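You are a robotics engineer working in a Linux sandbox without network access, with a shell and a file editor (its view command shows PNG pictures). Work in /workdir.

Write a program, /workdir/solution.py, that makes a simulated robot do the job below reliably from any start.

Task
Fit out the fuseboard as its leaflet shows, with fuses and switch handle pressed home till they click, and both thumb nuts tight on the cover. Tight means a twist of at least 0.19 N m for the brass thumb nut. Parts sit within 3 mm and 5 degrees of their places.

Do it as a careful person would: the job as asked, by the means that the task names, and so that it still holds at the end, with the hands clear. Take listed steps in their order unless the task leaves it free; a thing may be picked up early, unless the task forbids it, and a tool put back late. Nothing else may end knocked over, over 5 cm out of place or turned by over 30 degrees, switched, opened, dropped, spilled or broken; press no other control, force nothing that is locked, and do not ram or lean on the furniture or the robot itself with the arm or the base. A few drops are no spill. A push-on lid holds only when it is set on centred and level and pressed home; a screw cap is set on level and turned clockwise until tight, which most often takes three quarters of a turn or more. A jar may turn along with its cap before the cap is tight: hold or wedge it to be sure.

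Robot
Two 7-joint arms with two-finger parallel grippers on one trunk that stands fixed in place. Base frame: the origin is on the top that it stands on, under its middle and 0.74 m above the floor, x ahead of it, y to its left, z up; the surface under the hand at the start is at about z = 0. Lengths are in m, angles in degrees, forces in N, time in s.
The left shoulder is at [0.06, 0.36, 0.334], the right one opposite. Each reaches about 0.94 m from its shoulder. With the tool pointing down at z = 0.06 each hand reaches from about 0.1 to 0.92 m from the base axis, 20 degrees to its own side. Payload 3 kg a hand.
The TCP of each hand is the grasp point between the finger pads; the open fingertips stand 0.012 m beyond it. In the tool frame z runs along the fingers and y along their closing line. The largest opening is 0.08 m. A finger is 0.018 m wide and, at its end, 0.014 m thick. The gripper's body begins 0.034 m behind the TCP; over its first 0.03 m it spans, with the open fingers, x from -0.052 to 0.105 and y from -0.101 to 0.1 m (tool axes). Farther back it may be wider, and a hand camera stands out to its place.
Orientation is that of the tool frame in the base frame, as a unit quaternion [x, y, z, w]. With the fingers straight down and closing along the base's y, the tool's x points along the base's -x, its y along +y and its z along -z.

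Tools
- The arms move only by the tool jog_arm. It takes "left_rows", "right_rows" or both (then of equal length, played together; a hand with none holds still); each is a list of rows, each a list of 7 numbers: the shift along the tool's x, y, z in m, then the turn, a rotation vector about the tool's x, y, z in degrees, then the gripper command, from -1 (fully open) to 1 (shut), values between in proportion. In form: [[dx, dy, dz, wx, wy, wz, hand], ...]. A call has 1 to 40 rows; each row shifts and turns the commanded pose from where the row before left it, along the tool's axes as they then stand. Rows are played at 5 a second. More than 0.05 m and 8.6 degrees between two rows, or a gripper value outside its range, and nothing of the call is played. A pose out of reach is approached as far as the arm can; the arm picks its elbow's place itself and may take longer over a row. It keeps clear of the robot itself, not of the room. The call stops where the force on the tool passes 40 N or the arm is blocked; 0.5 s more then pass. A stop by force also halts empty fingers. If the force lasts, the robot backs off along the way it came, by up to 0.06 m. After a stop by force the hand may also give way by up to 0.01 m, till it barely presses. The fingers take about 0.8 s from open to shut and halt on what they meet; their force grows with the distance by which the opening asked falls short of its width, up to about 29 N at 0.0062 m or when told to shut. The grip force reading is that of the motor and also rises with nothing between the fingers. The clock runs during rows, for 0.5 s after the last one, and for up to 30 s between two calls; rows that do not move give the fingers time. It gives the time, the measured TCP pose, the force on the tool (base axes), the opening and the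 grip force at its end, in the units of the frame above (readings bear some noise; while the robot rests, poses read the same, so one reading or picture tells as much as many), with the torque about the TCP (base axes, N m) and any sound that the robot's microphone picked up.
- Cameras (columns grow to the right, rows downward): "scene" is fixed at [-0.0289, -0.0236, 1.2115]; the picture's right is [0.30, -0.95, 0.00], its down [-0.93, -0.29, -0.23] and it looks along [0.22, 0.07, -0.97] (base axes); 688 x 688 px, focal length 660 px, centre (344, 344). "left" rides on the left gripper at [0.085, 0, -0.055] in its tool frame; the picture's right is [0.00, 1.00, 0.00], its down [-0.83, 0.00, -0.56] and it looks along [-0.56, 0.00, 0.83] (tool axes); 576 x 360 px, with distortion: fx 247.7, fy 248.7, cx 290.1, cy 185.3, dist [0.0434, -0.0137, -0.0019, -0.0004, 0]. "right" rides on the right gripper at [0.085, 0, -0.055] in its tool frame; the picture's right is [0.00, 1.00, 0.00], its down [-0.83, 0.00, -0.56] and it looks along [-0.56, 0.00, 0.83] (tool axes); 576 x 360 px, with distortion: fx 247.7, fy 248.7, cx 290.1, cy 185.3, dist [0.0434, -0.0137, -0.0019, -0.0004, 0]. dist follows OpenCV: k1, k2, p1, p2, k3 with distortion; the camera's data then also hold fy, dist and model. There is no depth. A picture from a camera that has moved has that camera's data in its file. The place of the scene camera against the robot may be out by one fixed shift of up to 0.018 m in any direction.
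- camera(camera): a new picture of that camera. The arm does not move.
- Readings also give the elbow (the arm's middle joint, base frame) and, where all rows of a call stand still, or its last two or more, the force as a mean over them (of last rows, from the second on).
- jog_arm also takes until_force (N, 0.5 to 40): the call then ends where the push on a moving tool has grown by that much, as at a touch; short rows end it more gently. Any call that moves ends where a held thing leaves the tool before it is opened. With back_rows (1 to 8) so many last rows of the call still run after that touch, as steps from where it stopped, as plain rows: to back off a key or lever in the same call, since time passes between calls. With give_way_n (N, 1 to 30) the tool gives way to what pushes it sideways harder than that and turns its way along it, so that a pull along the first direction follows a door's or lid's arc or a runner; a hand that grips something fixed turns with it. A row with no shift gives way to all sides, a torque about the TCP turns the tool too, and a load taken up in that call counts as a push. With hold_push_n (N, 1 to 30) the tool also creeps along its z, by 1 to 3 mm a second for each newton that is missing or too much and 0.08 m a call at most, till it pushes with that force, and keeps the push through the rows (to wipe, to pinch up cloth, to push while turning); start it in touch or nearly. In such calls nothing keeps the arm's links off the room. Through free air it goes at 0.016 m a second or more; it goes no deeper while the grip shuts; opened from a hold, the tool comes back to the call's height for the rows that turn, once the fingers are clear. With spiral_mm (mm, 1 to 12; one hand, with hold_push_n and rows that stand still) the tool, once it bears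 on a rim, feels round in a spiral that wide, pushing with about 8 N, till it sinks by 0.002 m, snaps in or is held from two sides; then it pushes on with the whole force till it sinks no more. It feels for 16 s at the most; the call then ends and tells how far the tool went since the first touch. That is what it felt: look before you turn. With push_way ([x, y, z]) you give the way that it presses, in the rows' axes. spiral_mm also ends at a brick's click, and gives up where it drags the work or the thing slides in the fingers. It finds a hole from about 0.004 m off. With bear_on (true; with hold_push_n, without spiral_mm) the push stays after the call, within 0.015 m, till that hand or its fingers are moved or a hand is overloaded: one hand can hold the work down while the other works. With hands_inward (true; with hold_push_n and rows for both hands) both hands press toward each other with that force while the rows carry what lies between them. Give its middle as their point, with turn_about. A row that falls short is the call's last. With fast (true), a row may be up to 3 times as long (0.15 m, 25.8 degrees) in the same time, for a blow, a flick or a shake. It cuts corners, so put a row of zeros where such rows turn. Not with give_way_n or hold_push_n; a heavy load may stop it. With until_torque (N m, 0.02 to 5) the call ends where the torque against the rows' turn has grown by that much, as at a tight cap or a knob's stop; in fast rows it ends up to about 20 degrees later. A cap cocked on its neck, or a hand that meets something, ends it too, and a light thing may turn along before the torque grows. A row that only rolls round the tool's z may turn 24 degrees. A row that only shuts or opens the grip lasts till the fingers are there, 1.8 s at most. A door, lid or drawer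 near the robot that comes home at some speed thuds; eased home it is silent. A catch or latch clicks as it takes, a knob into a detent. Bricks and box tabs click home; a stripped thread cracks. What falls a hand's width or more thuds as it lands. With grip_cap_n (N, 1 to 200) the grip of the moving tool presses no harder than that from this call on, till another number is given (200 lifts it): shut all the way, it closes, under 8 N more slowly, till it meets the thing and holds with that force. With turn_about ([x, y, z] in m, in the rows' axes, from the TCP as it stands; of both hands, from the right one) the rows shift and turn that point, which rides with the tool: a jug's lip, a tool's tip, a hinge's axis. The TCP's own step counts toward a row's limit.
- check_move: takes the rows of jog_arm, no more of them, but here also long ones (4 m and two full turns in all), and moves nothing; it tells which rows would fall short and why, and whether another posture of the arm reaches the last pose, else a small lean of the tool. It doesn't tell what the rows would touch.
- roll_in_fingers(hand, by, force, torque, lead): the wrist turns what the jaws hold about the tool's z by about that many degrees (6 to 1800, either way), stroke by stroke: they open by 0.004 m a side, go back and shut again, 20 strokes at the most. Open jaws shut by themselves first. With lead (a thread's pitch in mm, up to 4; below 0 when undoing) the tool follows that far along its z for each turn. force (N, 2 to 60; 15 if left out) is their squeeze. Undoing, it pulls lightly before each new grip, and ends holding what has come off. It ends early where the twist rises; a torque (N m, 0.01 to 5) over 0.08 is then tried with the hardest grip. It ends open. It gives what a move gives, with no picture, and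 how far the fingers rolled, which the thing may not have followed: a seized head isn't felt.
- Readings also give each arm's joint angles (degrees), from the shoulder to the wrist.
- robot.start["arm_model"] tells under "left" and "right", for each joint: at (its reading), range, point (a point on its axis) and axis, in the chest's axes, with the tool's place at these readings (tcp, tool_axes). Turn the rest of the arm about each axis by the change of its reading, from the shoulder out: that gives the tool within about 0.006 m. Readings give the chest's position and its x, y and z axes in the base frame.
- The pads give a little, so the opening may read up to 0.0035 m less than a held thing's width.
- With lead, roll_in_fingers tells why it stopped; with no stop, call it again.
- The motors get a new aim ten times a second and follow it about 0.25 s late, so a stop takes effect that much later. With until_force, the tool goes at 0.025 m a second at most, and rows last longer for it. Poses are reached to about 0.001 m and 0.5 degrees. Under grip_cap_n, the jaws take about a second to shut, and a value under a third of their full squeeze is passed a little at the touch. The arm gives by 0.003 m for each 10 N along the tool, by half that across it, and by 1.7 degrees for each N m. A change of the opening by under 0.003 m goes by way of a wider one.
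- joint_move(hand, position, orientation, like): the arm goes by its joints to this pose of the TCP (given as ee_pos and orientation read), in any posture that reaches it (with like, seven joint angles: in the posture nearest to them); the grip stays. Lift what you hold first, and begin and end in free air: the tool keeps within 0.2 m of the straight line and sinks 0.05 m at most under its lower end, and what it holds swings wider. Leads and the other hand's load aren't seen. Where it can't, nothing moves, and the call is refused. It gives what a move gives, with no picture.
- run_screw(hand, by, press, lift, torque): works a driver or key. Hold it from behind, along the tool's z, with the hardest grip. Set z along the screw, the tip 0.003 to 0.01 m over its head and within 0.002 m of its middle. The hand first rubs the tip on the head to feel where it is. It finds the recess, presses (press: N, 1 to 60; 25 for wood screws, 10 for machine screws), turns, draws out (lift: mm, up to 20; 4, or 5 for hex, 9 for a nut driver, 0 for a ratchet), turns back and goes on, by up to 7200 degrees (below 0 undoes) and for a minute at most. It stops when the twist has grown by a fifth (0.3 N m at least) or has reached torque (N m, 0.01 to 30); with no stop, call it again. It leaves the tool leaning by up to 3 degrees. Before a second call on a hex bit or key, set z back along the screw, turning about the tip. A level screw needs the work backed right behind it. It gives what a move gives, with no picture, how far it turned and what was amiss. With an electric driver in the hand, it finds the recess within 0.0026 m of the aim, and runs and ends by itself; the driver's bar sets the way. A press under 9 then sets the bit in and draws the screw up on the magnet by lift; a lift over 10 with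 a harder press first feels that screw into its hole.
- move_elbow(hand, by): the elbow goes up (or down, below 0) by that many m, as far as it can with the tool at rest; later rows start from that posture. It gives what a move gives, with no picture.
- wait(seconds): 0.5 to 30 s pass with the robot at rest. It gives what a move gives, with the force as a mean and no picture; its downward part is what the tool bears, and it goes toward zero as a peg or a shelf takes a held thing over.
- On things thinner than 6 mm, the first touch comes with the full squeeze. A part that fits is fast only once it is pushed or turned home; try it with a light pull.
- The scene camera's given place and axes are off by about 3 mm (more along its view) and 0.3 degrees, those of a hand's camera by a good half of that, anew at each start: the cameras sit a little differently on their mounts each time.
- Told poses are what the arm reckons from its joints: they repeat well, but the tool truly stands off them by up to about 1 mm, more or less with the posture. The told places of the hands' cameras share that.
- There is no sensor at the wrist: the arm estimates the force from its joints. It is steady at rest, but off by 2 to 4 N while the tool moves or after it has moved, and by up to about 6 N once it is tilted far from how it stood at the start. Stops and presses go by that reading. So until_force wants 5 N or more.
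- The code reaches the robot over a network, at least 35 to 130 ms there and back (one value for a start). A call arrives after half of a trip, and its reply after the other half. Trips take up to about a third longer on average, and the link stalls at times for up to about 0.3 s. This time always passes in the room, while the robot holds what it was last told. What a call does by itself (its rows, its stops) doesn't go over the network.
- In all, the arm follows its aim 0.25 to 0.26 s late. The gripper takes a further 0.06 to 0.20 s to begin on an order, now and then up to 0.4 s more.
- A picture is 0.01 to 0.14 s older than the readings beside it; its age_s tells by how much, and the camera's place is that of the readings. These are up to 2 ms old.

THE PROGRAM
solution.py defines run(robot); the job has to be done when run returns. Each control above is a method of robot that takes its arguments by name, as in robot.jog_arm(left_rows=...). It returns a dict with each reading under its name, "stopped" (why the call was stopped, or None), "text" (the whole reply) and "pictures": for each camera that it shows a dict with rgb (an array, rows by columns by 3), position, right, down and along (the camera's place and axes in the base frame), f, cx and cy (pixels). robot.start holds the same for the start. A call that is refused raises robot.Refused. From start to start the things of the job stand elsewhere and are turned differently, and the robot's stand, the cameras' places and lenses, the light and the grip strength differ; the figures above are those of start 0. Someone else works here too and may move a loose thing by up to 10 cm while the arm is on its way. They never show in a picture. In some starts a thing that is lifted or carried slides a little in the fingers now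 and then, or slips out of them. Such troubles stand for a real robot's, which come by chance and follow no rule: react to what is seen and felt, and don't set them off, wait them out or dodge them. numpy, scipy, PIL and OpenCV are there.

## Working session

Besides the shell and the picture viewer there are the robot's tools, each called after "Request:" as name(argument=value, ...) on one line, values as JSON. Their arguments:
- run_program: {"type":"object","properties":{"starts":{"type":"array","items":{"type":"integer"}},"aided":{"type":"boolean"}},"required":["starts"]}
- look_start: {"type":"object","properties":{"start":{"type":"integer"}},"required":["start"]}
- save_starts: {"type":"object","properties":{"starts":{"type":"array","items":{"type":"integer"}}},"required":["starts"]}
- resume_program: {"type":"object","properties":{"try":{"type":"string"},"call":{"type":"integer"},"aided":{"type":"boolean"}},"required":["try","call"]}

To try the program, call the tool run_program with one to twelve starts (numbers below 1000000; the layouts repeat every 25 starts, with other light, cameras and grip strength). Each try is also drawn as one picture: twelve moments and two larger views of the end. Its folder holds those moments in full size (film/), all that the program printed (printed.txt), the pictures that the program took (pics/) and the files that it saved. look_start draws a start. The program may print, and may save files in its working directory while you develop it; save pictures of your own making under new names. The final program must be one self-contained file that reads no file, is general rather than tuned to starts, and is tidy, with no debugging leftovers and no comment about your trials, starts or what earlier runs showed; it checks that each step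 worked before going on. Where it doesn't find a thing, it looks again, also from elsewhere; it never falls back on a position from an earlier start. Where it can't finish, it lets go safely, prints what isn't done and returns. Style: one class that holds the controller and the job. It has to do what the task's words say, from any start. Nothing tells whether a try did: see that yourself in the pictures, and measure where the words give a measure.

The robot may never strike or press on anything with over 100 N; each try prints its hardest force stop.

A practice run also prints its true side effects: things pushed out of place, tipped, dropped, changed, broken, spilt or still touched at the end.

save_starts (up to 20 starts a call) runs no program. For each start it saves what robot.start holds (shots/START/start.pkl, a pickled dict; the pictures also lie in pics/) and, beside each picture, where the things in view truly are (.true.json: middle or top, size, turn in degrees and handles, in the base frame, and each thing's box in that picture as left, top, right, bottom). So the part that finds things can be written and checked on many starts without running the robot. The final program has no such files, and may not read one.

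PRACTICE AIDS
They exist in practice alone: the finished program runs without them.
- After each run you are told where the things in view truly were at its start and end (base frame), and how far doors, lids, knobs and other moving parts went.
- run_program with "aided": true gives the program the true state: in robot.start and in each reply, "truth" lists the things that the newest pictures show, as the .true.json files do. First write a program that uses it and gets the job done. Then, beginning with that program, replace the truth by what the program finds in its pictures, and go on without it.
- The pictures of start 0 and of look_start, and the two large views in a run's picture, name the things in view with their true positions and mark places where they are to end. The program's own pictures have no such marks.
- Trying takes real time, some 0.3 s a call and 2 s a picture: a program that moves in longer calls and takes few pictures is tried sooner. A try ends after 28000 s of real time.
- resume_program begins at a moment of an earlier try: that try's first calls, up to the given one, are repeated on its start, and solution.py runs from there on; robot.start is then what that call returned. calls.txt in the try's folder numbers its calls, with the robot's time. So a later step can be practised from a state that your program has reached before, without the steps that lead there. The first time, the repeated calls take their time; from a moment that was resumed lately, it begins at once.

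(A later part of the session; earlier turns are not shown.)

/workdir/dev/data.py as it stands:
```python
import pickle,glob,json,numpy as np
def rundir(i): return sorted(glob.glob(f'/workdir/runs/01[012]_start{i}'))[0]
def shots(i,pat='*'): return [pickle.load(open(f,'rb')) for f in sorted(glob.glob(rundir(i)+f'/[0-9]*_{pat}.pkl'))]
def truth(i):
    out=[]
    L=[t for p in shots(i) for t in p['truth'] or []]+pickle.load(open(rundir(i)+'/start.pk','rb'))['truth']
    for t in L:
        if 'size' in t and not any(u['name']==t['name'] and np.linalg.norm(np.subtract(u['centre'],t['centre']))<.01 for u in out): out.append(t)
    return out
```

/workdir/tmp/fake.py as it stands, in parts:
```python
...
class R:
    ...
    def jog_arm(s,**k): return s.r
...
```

```bash
cd /workdir; cat dev/base.py; grep -rh -i -A3 "check" runs/00[5-9]*/printed.txt | cut -c1-400 | head -30; python -c "
import sys; sys.path.insert(0,'dev')
from data import *
print(shots(4)[3]['read']['text'])"
```

```text
import numpy as np, time, pickle, cv2
from scipy.spatial.transform import Rotation as Rot
np.set_printoptions(precision=4,suppress=True,linewidth=160)
def down(yaw=0,pitch=0,roll=0):
    return Rot.from_euler('z',yaw,degrees=True)*Rot.from_euler('y',pitch,degrees=True)*Rot.from_euler('x',roll,degrees=True)*Rot.from_quat([0,1,0,0])
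CAMP=np.array([0.085,0,-0.055]); CAMA=np.array([-0.5616,0,0.8274])
def view(target,dist,yaw,pitch):
    R=down(yaw,pitch)
    return np.array(target)-R.apply(CAMA)*dist-R.apply(CAMP),R
class Dev:
    def __init__(s,robot):
        s.robot=robot; s.r=robot.start; s.g={'left':-1,'right':-1}; s.n=0; s.log=[]
        s.cmd={h:s.pose(h) for h in('left','right')}
    def pose(s,h): return np.array(s.r[h+'_ee_pos']), Rot.from_quat(s.r[h+'_orientation'])
    def rows(s,h,p1,R1,step=0.045,astep=8,fromcmd=False):
        p0,R0=s.cmd[h] if fromcmd else s.pose(h)
        d=np.array(p1)-p0; w=(R0.inv()*R1).as_rotvec()
        n=int(max(1,np.ceil(np.linalg.norm(d)/step),np.ceil(np.degrees(np.linalg.norm(w))/astep)))
        rows=[]
        for i in range(n):
            R=R0*Rot.from_rotvec(w*i/n)
            rows.append([*map(float,R.inv().apply(d/n)),*map(float,np.degrees(w/n)),s.g[h]])
        return rows
    def jog(s,h,rows,**k):
        s.r=s.robot.jog_arm(**{h+'_rows':rows},**k); s.log.append({a:b for a,b in s.r.items() if a!='pictures'})
        return s.r
    def extra(s):
        keep=[l for l in s.r['text'].split('\n') if not l.startswith(('left_','right_','chest','clock')) and 'joints allow' not in l]
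        return keep
    def say(s,h,tag=''):
        r=s.r
        print(tag,h,r['clock'],r[h+'_ee_pos'],r[h+'_orientation'],'F',r[h+'_wrist_force'],'T',r[h+'_wrist_torque'],'w',r[h+'_width'],r[h+'_finger_force'],r['stopped'],s.extra())
    def go(s,h,p,R,step=0.045,astep=8,still=0,fromcmd=False,quiet=False,**k):
        rows=s.rows(h,p,R,step,astep,fromcmd)+[[0]*6+[s.g[h]]]*still
        s.jog(h,rows,**k); s.cmd[h]=(np.array(p),R)
        q,Q=s.pose(h)
        if not quiet: print('go',h,np.array(p),'err mm',((q-p)*1000).round(1),'deg',np.degrees((Q*R.inv()).as_rotvec()).round(2),'q',s.r[h+'_joint angles'],'F',s.r[h+'_wrist_force'],s.r['stopped'],s.extra())
    def grip(s,h,g,n=1,**k):
        s.g[h]=g; s.jog(h,[[0]*6+[g]]*n,**k); s.say(h,'grip')
    def shot(s,c,name=''):
        r=s.robot.camera(camera=c)
        d=dict(r['pictures'][c]); d['cam']=c; d['truth']=r.get('truth'); d['read']={a:b for a,b in s.r.items() if a not in('pictures','truth')}
        pickle.dump(d,open(f'{s.n:03d}_{name}.pkl','wb')); s.n+=1
        return d
    print(robot.check_move(right_rows=d.rows(h,np.array(p)*[1,1,0]+[0,0,.02],down(yaw,pitch),step=.01))['text'])
          ~~~~~~~~~~~~~~~~^^^^^^^^^^^^^^^^^^^^^^^^^^^^^^^^^^^^^^^^^^^^^^^^^^^^^^^^^^^^^^^^^^^^^^^^^^^^^
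    return self._answer()
clock: 14.8
left_ee_pos: [0.2171, 0.0446, 0.327]
left_orientation: [0.501, 0.814, 0.155, -0.249]
left_wrist_force: [-0.3, 1.9, -1.1]
left_wrist_torque: [0.04, 0.06, -0.13]
left_width: 0.0
left_finger_force: 18.9
left_joint angles: [61.6, -11.3, 1.8, 130.0, 0.2, 95.4, 0.0]
left_elbow: [0.067, 0.3421, 0.66]
right_ee_pos: [0.1199, -0.7201, 0.36]
right_orientation: [0.642, 0.767, -0.002, 0.0]
right_wrist_force: [0.7, -1.2, -1.1]
right_wrist_torque: [0.49, 0.05, -0.05]
right_width: 0.0
right_finger_force: 20.8
right_joint angles: [-79.4, -34.2, -0.9, 147.3, -0.8, 66.7, 0.1]
right_elbow: [0.039, -0.253, 0.642]
chest position: [-0.0001, 0.0001, 0.3341]
chest axes: [[1.0, 0.0, 0.0], [0.0, 1.0, 0.0], [0.0, 0.0, 1.0]]
```

```bash
cd /workdir; cat dev/e5.py | head -120; sed -n 1,60p runs/009_start4/printed.txt | cut -c1-220
```

```text
def run(robot):
    d=Dev(robot)
    L,R='left','right'
    B=Rot.from_euler('z',-88.41,degrees=True); B0=np.array([.2884,-.0155,0])
    def W(x,y,z): return B.apply(np.array([x,y,z])/1000)+B0
    def G(h,p,Q,**k): d.go(h,p,Q,fromcmd=True,quiet=True,**k); 
    def rep(h,tag):
        p,q=d.pose(h); c=d.cmd[h][0]
        print(tag,'t',d.r['clock'],'cmd',(B.inv().apply(c-B0)*1000).round(1),'at',(B.inv().apply(p-B0)*1000).round(1),'F',B.inv().apply(np.array(d.r[h+'_wrist_force'])).round(1),'T',d.r[h+'_wrist_torque'],'w',d.r[h+'_width'],(d.r['stopped'] or '')[:60],'HEARD',d.r.get('heard'))
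    def dz(h,z,step,**k):
        c,Q=d.cmd[h]; G(h,c+[0,0,z/1000],Q,step=step/1000,**k)
        if d.r['stopped']: d.cmd[h]=(np.array([c[0],c[1],d.pose(h)[0][2]]),Q)
    def nudge(h,p,Q):
        for i in range(2):
            e=p-d.pose(h)[0]; e[2]=0
            if np.linalg.norm(e)<.0003: break
            G(h,d.cmd[h][0]+e,Q,still=1)
        rep(h,'nudged')
    def pick(h,p,Q,z):
        G(h,[p[0],p[1],.2],Q,still=1); G(h,[p[0],p[1],z+.03],Q,step=.03); nudge(h,np.array(p),Q); dz(h,-30,10,still=1)
        d.grip(h,1); G(h,[p[0],p[1],.2],Q,step=.03)
    def away(h,g):
        d.grip(h,g,2); dz(h,80,20,still=1); rep(h,'away')
    G(L,[.3,.45,.35],down(0))
    Q=down(91.59)
    for p,yaw,x in[([0.478,-0.291,0],-2,-110),([.13,-.107,0],123,-78)]:
        pick(R,p,down(yaw),.020)
        G(R,W(x,0,160),Q); G(R,W(x-.6,0,97),Q,step=.015,still=1); nudge(R,W(x-.6,0,97),Q)
        dz(R,-21,3,until_force=7); rep(R,'shield'); away(R,-.8); d.shot(R,'s')
        G(R,W(x,0,200),Q); d.grip(R,-1)
    G(R,[0.4,-0.4,0.3],down(0))
    Q=down(-88.41)
    pick(L,[.511,.431,0],down(-23),.036)
    G(L,W(-110,0,170),Q); G(L,W(-110.8,-.3,114),Q,step=.015,still=1); nudge(L,W(-110.8,-.3,114),Q); d.shot(L,'c_lo')
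    dz(L,-5,2,still=1); rep(L,'carrier')
    for i in range(16):
        dz(L,-1,1,still=2); rep(L,'carrier step')
        if d.r.get('heard'): break
    d.shot(L,'c_in')
    for i in range(12):
        dz(L,1,1,still=2); rep(L,'carrier pull')
        if d.r.get('heard'): break
    for i in range(3):
        dz(L,-12,1.5,until_force=18); rep(L,'carrier again')
        if d.r.get('heard'): break
        dz(L,8,2); rep(L,'up')
    away(L,-.6); G(L,W(-110,0,200),Q); d.grip(L,-1)
    pick(L,[.417,.085,0],down(-25),.036)
    G(L,W(-78,0,170),Q); G(L,W(-78.8,-.3,114),Q,step=.015,still=1); nudge(L,W(-78.8,-.3,114),Q); d.shot(L,'c_lo')
    for f in(12,18,24):
        dz(L,-20,1.5,until_force=f); rep(L,'carrier2 %d'%f)
        if d.r.get('heard'): break
    away(L,-.6); d.shot(L,'c_done')
    G(L,[.3,.45,.35],down(0))
    Qh=down(1.59)
    d.grip(R,-.5); pick(R,[0.505,-0.374,0],down(85),.022)
    G(R,W(130,0,160),Qh); G(R,W(130,0,108),Qh,step=.015,still=1); nudge(R,W(130,0,108),Qh)
    dz(R,-11,3,still=1); rep(R,'handle')
    for i in range(14):
        dz(R,-1,1,still=2); rep(R,'handle step')
        if d.r.get('heard'): break
    away(R,-.3)
    G(R,[0.4,-0.4,0.3],down(0))
    G(L,[.512,.308,.2],down(13)); d.grip(L,0); pick(L,[.512,.308,0],down(13),.066)
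    G(L,[.512,.308,.24],down(13)); G(L,W(-30,0,230),Q,still=1); G(L,W(-30,0,195),Q,step=.01,still=1); nudge(L,W(-30,0,195),Q)
    dz(L,-45,5,until_force=8); rep(L,'cover'); dz(L,-30,3,until_force=8); rep(L,'cover'); away(L,0)
    G(L,[.3,.45,.35],down(0))
    for x,near in((80,[.404,.007]),(-140,[.353,-.408])):
        d.grip(R,-.3)
        G(R,[near[0]+.02,near[1],.2],down(0),still=1); t=d.shot(R,'nut')['truth']
        p=min([q['centre'] for q in t if 'nut' in q['name']],key=lambda c:np.hypot(c[0]-near[0],c[1]-near[1])); print('nut at',p)
        pick(R,p,down(0),.016)
        Q=down(45)
        G(R,W(x,0,190),Q,still=1); G(R,W(x,0,140),Q,step=.01,still=1); nudge(R,W(x,0,140),Q); d.shot(R,'n_lo')
        dz(R,-20,1.5,until_force=5); rep(R,'nut'); d.shot(R,'n_in')
        for i in range(4):
            d.r=robot.roll_in_fingers(hand=R,by=720,force=15,torque=.25,lead=1.0); rep(R,'roll'); print(d.extra()); d.cmd[R]=d.pose(R); print(d.r['right_orientation'])
            t=d.shot(R,'n_roll')['truth']; print([q for q in t if 'nut' in q['name']])
            if 'tight' in d.r['text'] or 'torque' in ' '.join(d.extra()): break
        d.g[R]=-.3; dz(R,60,20)
    G(R,[0.4,-0.4,0.3],down(0))
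    pickle.dump(d.log,open('log.pkl','wb'))
nudged t 7.7 cmd [280.4 181.2  50. ] at [280.6 181.2  50.5] F [ 2.1  0.5 -0.2] T [0.42, -0.07, 0.06] w 0.0799  HEARD None
grip right 10.8 [0.4773, -0.2909, 0.0202] [0.018, 1.0, -0.002, 0.0] F [0.5, -1.1, 1.3] T [0.46, 0.01, 0.0] w 0.0516 26.8 None []
nudged t 19.7 cmd [-110.7    1.    97. ] at [-110.2    0.7   97.1] F [0.4 0.5 0.1] T [0.26, -0.07, 0.06] w 0.0516  HEARD None
shield t 22.1 cmd [-110.7    1.    78.5] at [-109.8    1.    78.5] F [1.6 0.4 1.5] T [0.61, -0.07, 0.07] w 0.0516 stopped in row 8 (right hand): the force on the tool changed HEARD None
grip right 23.3 [0.2865, 0.0943, 0.0784] [0.718, -0.697, 0.002, 0.001] F [0.6, -1.1, 1.0] T [0.51, -0.05, 0.08] w 0.0718 0.1 None []
away t 24.9 cmd [-110.7    1.   158.5] at [-110.1    0.5  158.3] F [ 1.2  1.4 -3.1] T [0.55, 0.1, -0.03] w 0.0718  HEARD None
grip right 26.8 [0.2848, 0.0939, 0.1995] [0.718, -0.696, 0.001, 0.0] F [0.0, -0.8, -0.4] T [0.37, -0.06, -0.13] w 0.0797 0.1 None []
nudged t 33.0 cmd [  86.9 -160.4   50. ] at [  87.2 -160.7   49.4] F [ 1.5 -0.2 -1.1] T [0.36, -0.09, 0.11] w 0.0797  HEARD None
grip right 36.1 [0.13, -0.1072, 0.0195] [0.879, -0.476, -0.001, -0.001] F [-0.9, -1.1, 0.5] T [0.38, -0.1, -0.07] w 0.0516 26.7 None []
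nudged t 43.9 cmd [-79.2   0.3  97. ] at [-78.5   0.5  96.3] F [ 2.1  0.  -0.3] T [0.44, -0.07, -0.09] w 0.0516  HEARD None
shield t 46.3 cmd [-79.2   0.3  77.8] at [-78.5  -0.1  77.8] F [ 0.9 -1.6  0.7] T [0.33, -0.23, -0.02] w 0.0516 stopped in row 8 (right hand): the force on the tool changed HEARD None
grip right 47.5 [0.2861, 0.063, 0.0778] [0.717, -0.697, -0.001, 0.002] F [-1.2, -0.5, 0.3] T [0.28, -0.17, 0.06] w 0.0718 0.0 None []
away t 49.1 cmd [-79.2   0.3 157.8] at [-78.5   0.2 157.9] F [ 2.4  2.  -0.8] T [0.55, 0.11, -0.06] w 0.0718  HEARD None
grip right 51.0 [0.2859, 0.062, 0.1995] [0.717, -0.697, 0.0, 0.001] F [-0.5, -0.5, -0.3] T [0.36, -0.23, -0.14] w 0.0797 0.1 None []
nudged t 59.5 cmd [-441.  235.   66.] at [-440.6  235.4   65.9] F [-0.5 -0.8  0.1] T [-0.1, -0.14, -0.14] w 0.0799  HEARD None
grip left 62.6 [0.5111, 0.4314, 0.0363] [0.199, 0.98, 0.002, 0.0] F [0.2, -0.4, -0.3] T [0.07, 0.08, -0.03] w 0.0405 26.2 None []
nudged t 70.7 cmd [-110.8   -0.4  114. ] at [-110.4   -0.3  114.1] F [ 0.3  1.3 -0.8] T [-0.04, 0.21, -0.07] w 0.0402  HEARD None
carrier t 72.2 cmd [-110.8   -0.4  109. ] at [-110.1   -0.3  110.7] F [-0.9 -1.   3.8] T [-0.04, 0.1, -0.01] w 0.0402  HEARD None
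carrier step t 73.5 cmd [-110.8   -0.4  108. ] at [-109.8   -0.3  109.2] F [ 0.4 -2.5  3. ] T [-0.13, 0.1, -0.04] w 0.0402  HEARD None
carrier step t 74.9 cmd [-110.8   -0.4  107. ] at [-110.    -0.1  108.9] F [-0.9 -1.4  4.5] T [0.0, 0.14, -0.09] w 0.0402  HEARD None
carrier step t 76.3 cmd [-110.8   -0.4  106. ] at [-110.    -0.1  108.7] F [-1.6 -1.3  5.7] T [0.02, 0.2, -0.12] w 0.0402  HEARD None
carrier step t 77.7 cmd [-110.8   -0.4  105. ] at [-110.1   -0.   108.4] F [ 0.  -3.1  7.7] T [-0.06, 0.17, -0.12] w 0.0402  HEARD None
carrier step t 79.1 cmd [-110.8   -0.4  104. ] at [-109.9   -0.2  108.2] F [-3.4 -3.  11.7] T [0.02, 0.09, -0.15] w 0.0402  HEARD None
carrier step t 80.5 cmd [-110.8   -0.4  103. ] at [-110.    -0.2  108.1] F [-4.5 -3.3 15. ] T [0.08, 0.08, -0.1] w 0.0402  HEARD None
carrier step t 81.9 cmd [-110.8   -0.4  102. ] at [-110.1   -0.2  107.9] F [-5.1 -3.7 18.2] T [0.09, 0.07, -0.11] w 0.0402  HEARD None
carrier step t 83.3 cmd [-110.8   -0.4  101. ] at [-110.4   -0.5  104.9] F [-2.5 -2.3 10.1] T [0.06, -0.03, -0.06] w 0.0402  HEARD None
carrier step t 84.7 cmd [-110.8   -0.4  100. ] at [-110.2   -0.2  104.1] F [-2.3 -2.4 10. ] T [0.1, -0.02, 0.0] w 0.0402  HEARD snap
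carrier pull t 86.1 cmd [-110.8   -0.4  101. ] at [-110.2   -0.2  104. ] F [-1.7 -1.9  8.6] T [0.11, -0.02, -0.01] w 0.0402  HEARD None
carrier pull t 87.5 cmd [-110.8   -0.4  102. ] at [-110.2   -0.2  104. ] F [-1.2 -1.2  5.8] T [0.05, 0.01, -0.06] w 0.0402  HEARD None
carrier pull t 88.9 cmd [-110.8   -0.4  103. ] at [-110.3   -0.3  104. ] F [-0.3 -0.4  3.1] T [0.03, 0.06, -0.06] w 0.0402  HEARD None
carrier pull t 90.3 cmd [-110.8   -0.4  104. ] at [-110.3   -0.3  104. ] F [-0.6  0.6 -0.3] T [-0.07, 0.05, -0.08] w 0.0402  HEARD None
carrier pull t 91.7 cmd [-110.8   -0.4  105. ] at [-110.3   -0.3  104. ] F [ 0.6  1.2 -3.9] T [-0.02, 0.12, -0.09] w 0.0402  HEARD None
carrier pull t 93.1 cmd [-110.8   -0.4  106. ] at [-110.3   -0.3  104. ] F [ 0.6  0.7 -7.1] T [-0.02, -0.04, -0.07] w 0.0402  HEARD None
carrier pull t 94.5 cmd [-110.8   -0.4  107. ] at [-110.3   -0.3  104.1] F [  0.9   0.9 -10.4] T [-0.04, 0.02, -0.08] w 0.0402  HEARD None
carrier pull t 95.9 cmd [-110.8   -0.4  108. ] at [-110.7   -0.2  105. ] F [  0.    0.5 -10.9] T [-0.03, -0.03, -0.01] w 0.0402  HEARD None
carrier pull t 97.2 cmd [-110.8   -0.4  109. ] at [-110.7   -0.4  105.8] F [ -0.4   0.1 -10.7] T [-0.11, -0.08, -0.04] w 0.0402  HEARD None
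carrier pull t 98.7 cmd [-110.8   -0.4  110. ] at [-110.3   -0.   109.2] F [-0.  -0.1 -4.7] T [0.05, 0.08, 0.0] w 0.0402  HEARD None
carrier pull t 100.1 cmd [-110.8   -0.4  111. ] at [-110.3   -0.3  110.1] F [-0.  -0.4 -4.1] T [0.0, 0.0, -0.04] w 0.0402  HEARD None
carrier pull t 101.5 cmd [-110.8   -0.4  112. ] at [-110.5   -0.3  112. ] F [-0.2 -0.4 -0.8] T [-0.08, 0.03, -0.12] w 0.0402  HEARD pop
carrier again t 103.7 cmd [-110.8   -0.4  108.1] at [-110.3   -0.2  108.1] F [ 0.   0.2 -0.6] T [-0.06, 0.04, 0.13] w 0.0402 stopped in row 8 (left hand): the force on the tool changed  HEARD None
up t 105.2 cmd [-110.8   -0.4  116.1] at [-110.2   -0.2  115.6] F [-0.  -0.8 -1. ] T [-0.01, -0.07, -0.14] w 0.0402  HEARD None
carrier again t 107.4 cmd [-110.8   -0.4  104.1] at [-109.9   -0.1  108.2] F [-2.7 -3.5 10.7] T [0.01, -0.07, 0.0] w 0.0402  HEARD None
up t 108.8 cmd [-110.8   -0.4  112.1] at [-109.9   -0.2  112.2] F [-0.1 -0.1 -1.2] T [0.01, -0.03, -0.06] w 0.0402  HEARD None
carrier again t 111.0 cmd [-110.8   -0.4  108.1] at [-110.5   -0.3  108.1] F [-0.2  0.2  0.2] T [-0.08, -0.07, -0.02] w 0.0402 stopped in row 8 (left hand): the force on the tool changed  HEARD None
up t 112.6 cmd [-110.8   -0.4  116.1] at [-110.4   -0.3  115.5] F [-1.2 -0.2 -0.6] T [-0.2, 0.03, -0.23] w 0.0402  HEARD None
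grip left 114.0 [0.285, 0.0948, 0.1154] [0.697, 0.717, 0.0, 0.001] F [-0.3, 1.1, -0.3] T [-0.21, 0.05, -0.24] w 0.0643 0.0 None []
away t 115.6 cmd [-110.8   -0.4  196.1] at [-111.2   -0.9  195.7] F [-0.3 -0.7 -0.1] T [-0.02, -0.04, -0.1] w 0.0643  HEARD None
grip left 117.4 [0.2853, 0.0941, 0.1996] [0.697, 0.717, 0.0, 0.001] F [-0.8, 0.8, -0.1] T [-0.09, -0.02, -0.03] w 0.0799 0.1 None []
nudged t 123.3 cmd [-97.7 131.7  66. ] at [-97.5 131.1  65.9] F [ 0.4 -0.1 -1.2] T [0.08, 0.04, -0.06] w 0.0799  HEARD None
grip left 126.4 [0.4168, 0.0859, 0.0359] [0.216, 0.976, -0.001, 0.0] F [-0.3, -0.3, -0.4] T [-0.06, 0.03, -0.17] w 0.0405 27.2 None []
nudged t 133.1 cmd [-81.3  -1.  114. ] at [-78.9  -0.1 128.2] F [ 1.  -0.4  4.2] T [0.12, 0.0, -0.1] w 0.0402  HEARD None
carrier2 12 t 134.8 cmd [-81.3  -1.  128. ] at [-78.7   0.4 128. ] F [ 0.7 -0.4  2.6] T [-0.06, 0.02, -0.13] w 0.0405 stopped in row 6 (left hand): the force on the tool changed  HEARD None
carrier2 18 t 136.8 cmd [-81.3  -1.  127.8] at [-78.6   0.4 127.8] F [ 0.4 -0.2  2.6] T [-0.04, 0.08, -0.21] w 0.0405 stopped in row 7 (left hand): the force on the tool changed  HEARD None
carrier2 24 t 139.0 cmd [-81.3  -1.  127.9] at [-78.2   0.3 127.9] F [0.1 0.1 4.4] T [0.07, 0.1, -0.14] w 0.0405 stopped in row 8 (left hand): the force on the tool changed  HEARD None
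grip left 140.8 [0.2865, 0.0627, 0.1279] [0.698, 0.716, -0.001, 0.002] F [0.2, -0.4, -0.5] T [0.07, 0.12, -0.11] w 0.0645 0.0 None ['stops so far: 1, the hardest at 40 N']
away t 142.6 cmd [-81.3  -1.  207.9] at [-79.9  -1.  207.2] F [-0.6 -1.4 -0.9] T [-0.06, -0.08, -0.18] w 0.0645  HEARD None
grip right 146.9 [0.3995, -0.4008, 0.3002] [-0.003, 1.0, -0.001, -0.001] F [0.5, -2.2, -0.5] T [0.45, 0.0, -0.12] w 0.0597 0.1 None ['stops so far: 1, the hardest at 40 N']
nudged t 153.4 cmd [364.3 207.8  52. ] at [365.  206.8  51.6] F [ 1.  -0.3 -0.7] T [0.22, -0.02, 0.0] w 0.0597  HEARD None
grip right 156.0 [0.5048, -0.3744, 0.0216] [-0.678, 0.735, 0.0, -0.001] F [0.7, -1.9, 1.6] T [0.44, -0.05, 0.16] w 0.0273 26.9 None ['stops so far: 1, the hardest at 40 N']
nudged t 163.2 cmd [128.3   2.7 108. ] at [129.9   0.2 108.2] F [2.1 0.2 0.6] T [0.37, 0.09, 0.07] w 0.0273  HEARD None
```

```bash
cd /workdir; cat > solution.py <<'E'
def run(robot):
    def show(r): print({k:v for k,v in r.items() if not k.startswith(('left_','right_','chest')) and k!='pictures'})
    show(robot.check_move(left_rows=[[0,0,.05,0,0,0,0]]*3))
    show(robot.check_move(left_rows=[[.1,0,0,0,0,0,0]]*4))
    show(robot.check_move(left_rows=[[0,0,0,0,0,60,0]]*5))
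    show(robot.check_move(left_rows=[[0,.1,0,0,0,0,0]]*5))
    show(robot.check_move(right_rows=[[0,.1,0,0,0,0,0]]*4))
    r=robot.jog_arm(left_rows=[[0,0,0,0,0,0,0]]); print([k for k in r]); print([l for l in r['text'].split('\n') if 'allow' in l], [(k,v) for k,v in r.items() if 'allow' in k])
E
```

```text
(no output)
```

Request:
run_program(starts=[0])

```text
start 0: the program ran to its end; ended at 2 s after 6 calls; force stops 0; side effects: none; picture: runs/013_start0/film.png
truly, at the start (base frame, m): spare fuseboard middle [0.244, 0.091, 0.06], turned -121.0 degrees; red fuse shield middle [0.526, -0.385, 0.008], turned 70.0 degrees; blue fuse shield middle [0.308, -0.398, 0.008], turned 110.0 degrees; white fuse shield middle [0.144, -0.173, 0.008], turned 178.0 degrees; green fuse shield middle [0.336, -0.235, 0.008], turned -9.0 degrees; white fuse shield middle [0.452, 0.01, 0.008], turned 103.0 degrees; yellow fuse shield middle [0.496, -0.249, 0.008], turned -133.0 degrees; clear fuse cover middle [0.478, 0.371, 0.033], turned -103.0 degrees; red fuse carrier middle [0.213, 0.387, 0.02], turned 80.0 degrees; blue fuse carrier middle [0.552, 0.168, 0.02], turned -173.0 degrees; green fuse carrier middle [0.369, 0.379, 0.02], turned 172.0 degrees; white fuse carrier middle [0.285, 0.618, 0.02], turned -136.0 degrees; yellow fuse carrier middle [0.439, 0.189, 0.02], turned -150.0 degrees; main switch handle middle [0.222, -0.221, 0.012], turned 142.0 degrees; brass thumb nut middle [0.554, -0.02, 0.007], turned 96.0 degrees; brass thumb nut middle [0.438, -0.131, 0.007], turned -111.0 degrees
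truly, at the end (base frame, m): spare fuseboard middle [0.244, 0.091, 0.06], turned -121.0 degrees; red fuse shield middle [0.526, -0.385, 0.008], turned 70.0 degrees; blue fuse shield middle [0.308, -0.398, 0.008], turned 110.0 degrees; white fuse shield middle [0.144, -0.173, 0.008], turned 178.0 degrees; green fuse shield middle [0.336, -0.235, 0.008], turned -9.0 degrees; white fuse shield middle [0.452, 0.01, 0.008], turned 103.0 degrees; yellow fuse shield middle [0.496, -0.249, 0.008], turned -133.0 degrees; clear fuse cover middle [0.478, 0.371, 0.033], turned -103.0 degrees; red fuse carrier middle [0.213, 0.387, 0.02], turned 80.0 degrees; blue fuse carrier middle [0.552, 0.168, 0.02], turned -173.0 degrees; green fuse carrier middle [0.369, 0.379, 0.02], turned 172.0 degrees; white fuse carrier middle [0.285, 0.618, 0.02], turned -136.0 degrees; yellow fuse carrier middle [0.439, 0.189, 0.02], turned -150.0 degrees; main switch handle middle [0.222, -0.221, 0.012], turned 142.0 degrees; brass thumb nut middle [0.554, -0.02, 0.007], turned 96.0 degrees; brass thumb nut middle [0.438, -0.131, 0.007], turned -111.0 degrees
{'stopped': None, 'text': 'every row is in reach', 'every row is in reach': ''}
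{'stopped': None, 'text': 'left hand would fall short: row 4 (row 4: joint 2, 4 at its end (1 is at the shoulder); short by 0.06 m and 0.0 degrees; no clear posture reaches the last pose from here)', 'left hand would fall short': 'row 4 (row 4: joint 2, 4 at its end (1 is at the shoulder); short by 0.06 m and 0.0 degrees; no clear posture reaches the last pose from here)'}
{'stopped': None, 'text': 'left hand would fall short: row 5 (row 5: joint 2, 7 at its end (1 is at the shoulder); short by 0.001 m and 33.0 degrees; another posture of the arm reaches the last pose)', 'left hand would fall short': 'row 5 (row 5: joint 2, 7 at its end (1 is at the shoulder); short by 0.001 m and 33.0 degrees; another posture of the arm reaches the last pose)'}
{'stopped': None, 'text': 'every row is in reach', 'every row is in reach': ''}
{'stopped': None, 'text': 'right hand would fall short: row 3, 4 (row 3: the arm would meet the other arm; short by 0.03 m and 0.0 degrees; no clear posture reaches the last pose from here)', 'right hand would fall short': 'row 3, 4 (row 3: the arm would meet the other arm; short by 0.03 m and 0.0 degrees; no clear posture reaches the last pose from here)'}
['stopped', 'text', 'clock', 'left_ee_pos', 'left_orientation', 'left_wrist_force', 'left_mean force', 'left_wrist_torque', 'left_width', 'left_finger_force', 'left_joint angles', 'left_elbow', 'right_ee_pos', 'right_orientation', 'right_wrist_force', 'right_mean force', 'right_wrist_torque', 'right_width', 'right_finger_force', 'right_joint angles', 'right_elbow', "left joints allow a turn about the tool's z of", 'chest position', 'chest axes', 'pictures']
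["left joints allow a turn about the tool's z of: [220.0, -120.0]"] [("left joints allow a turn about the tool's z of", [220.0, -120.0])]
```

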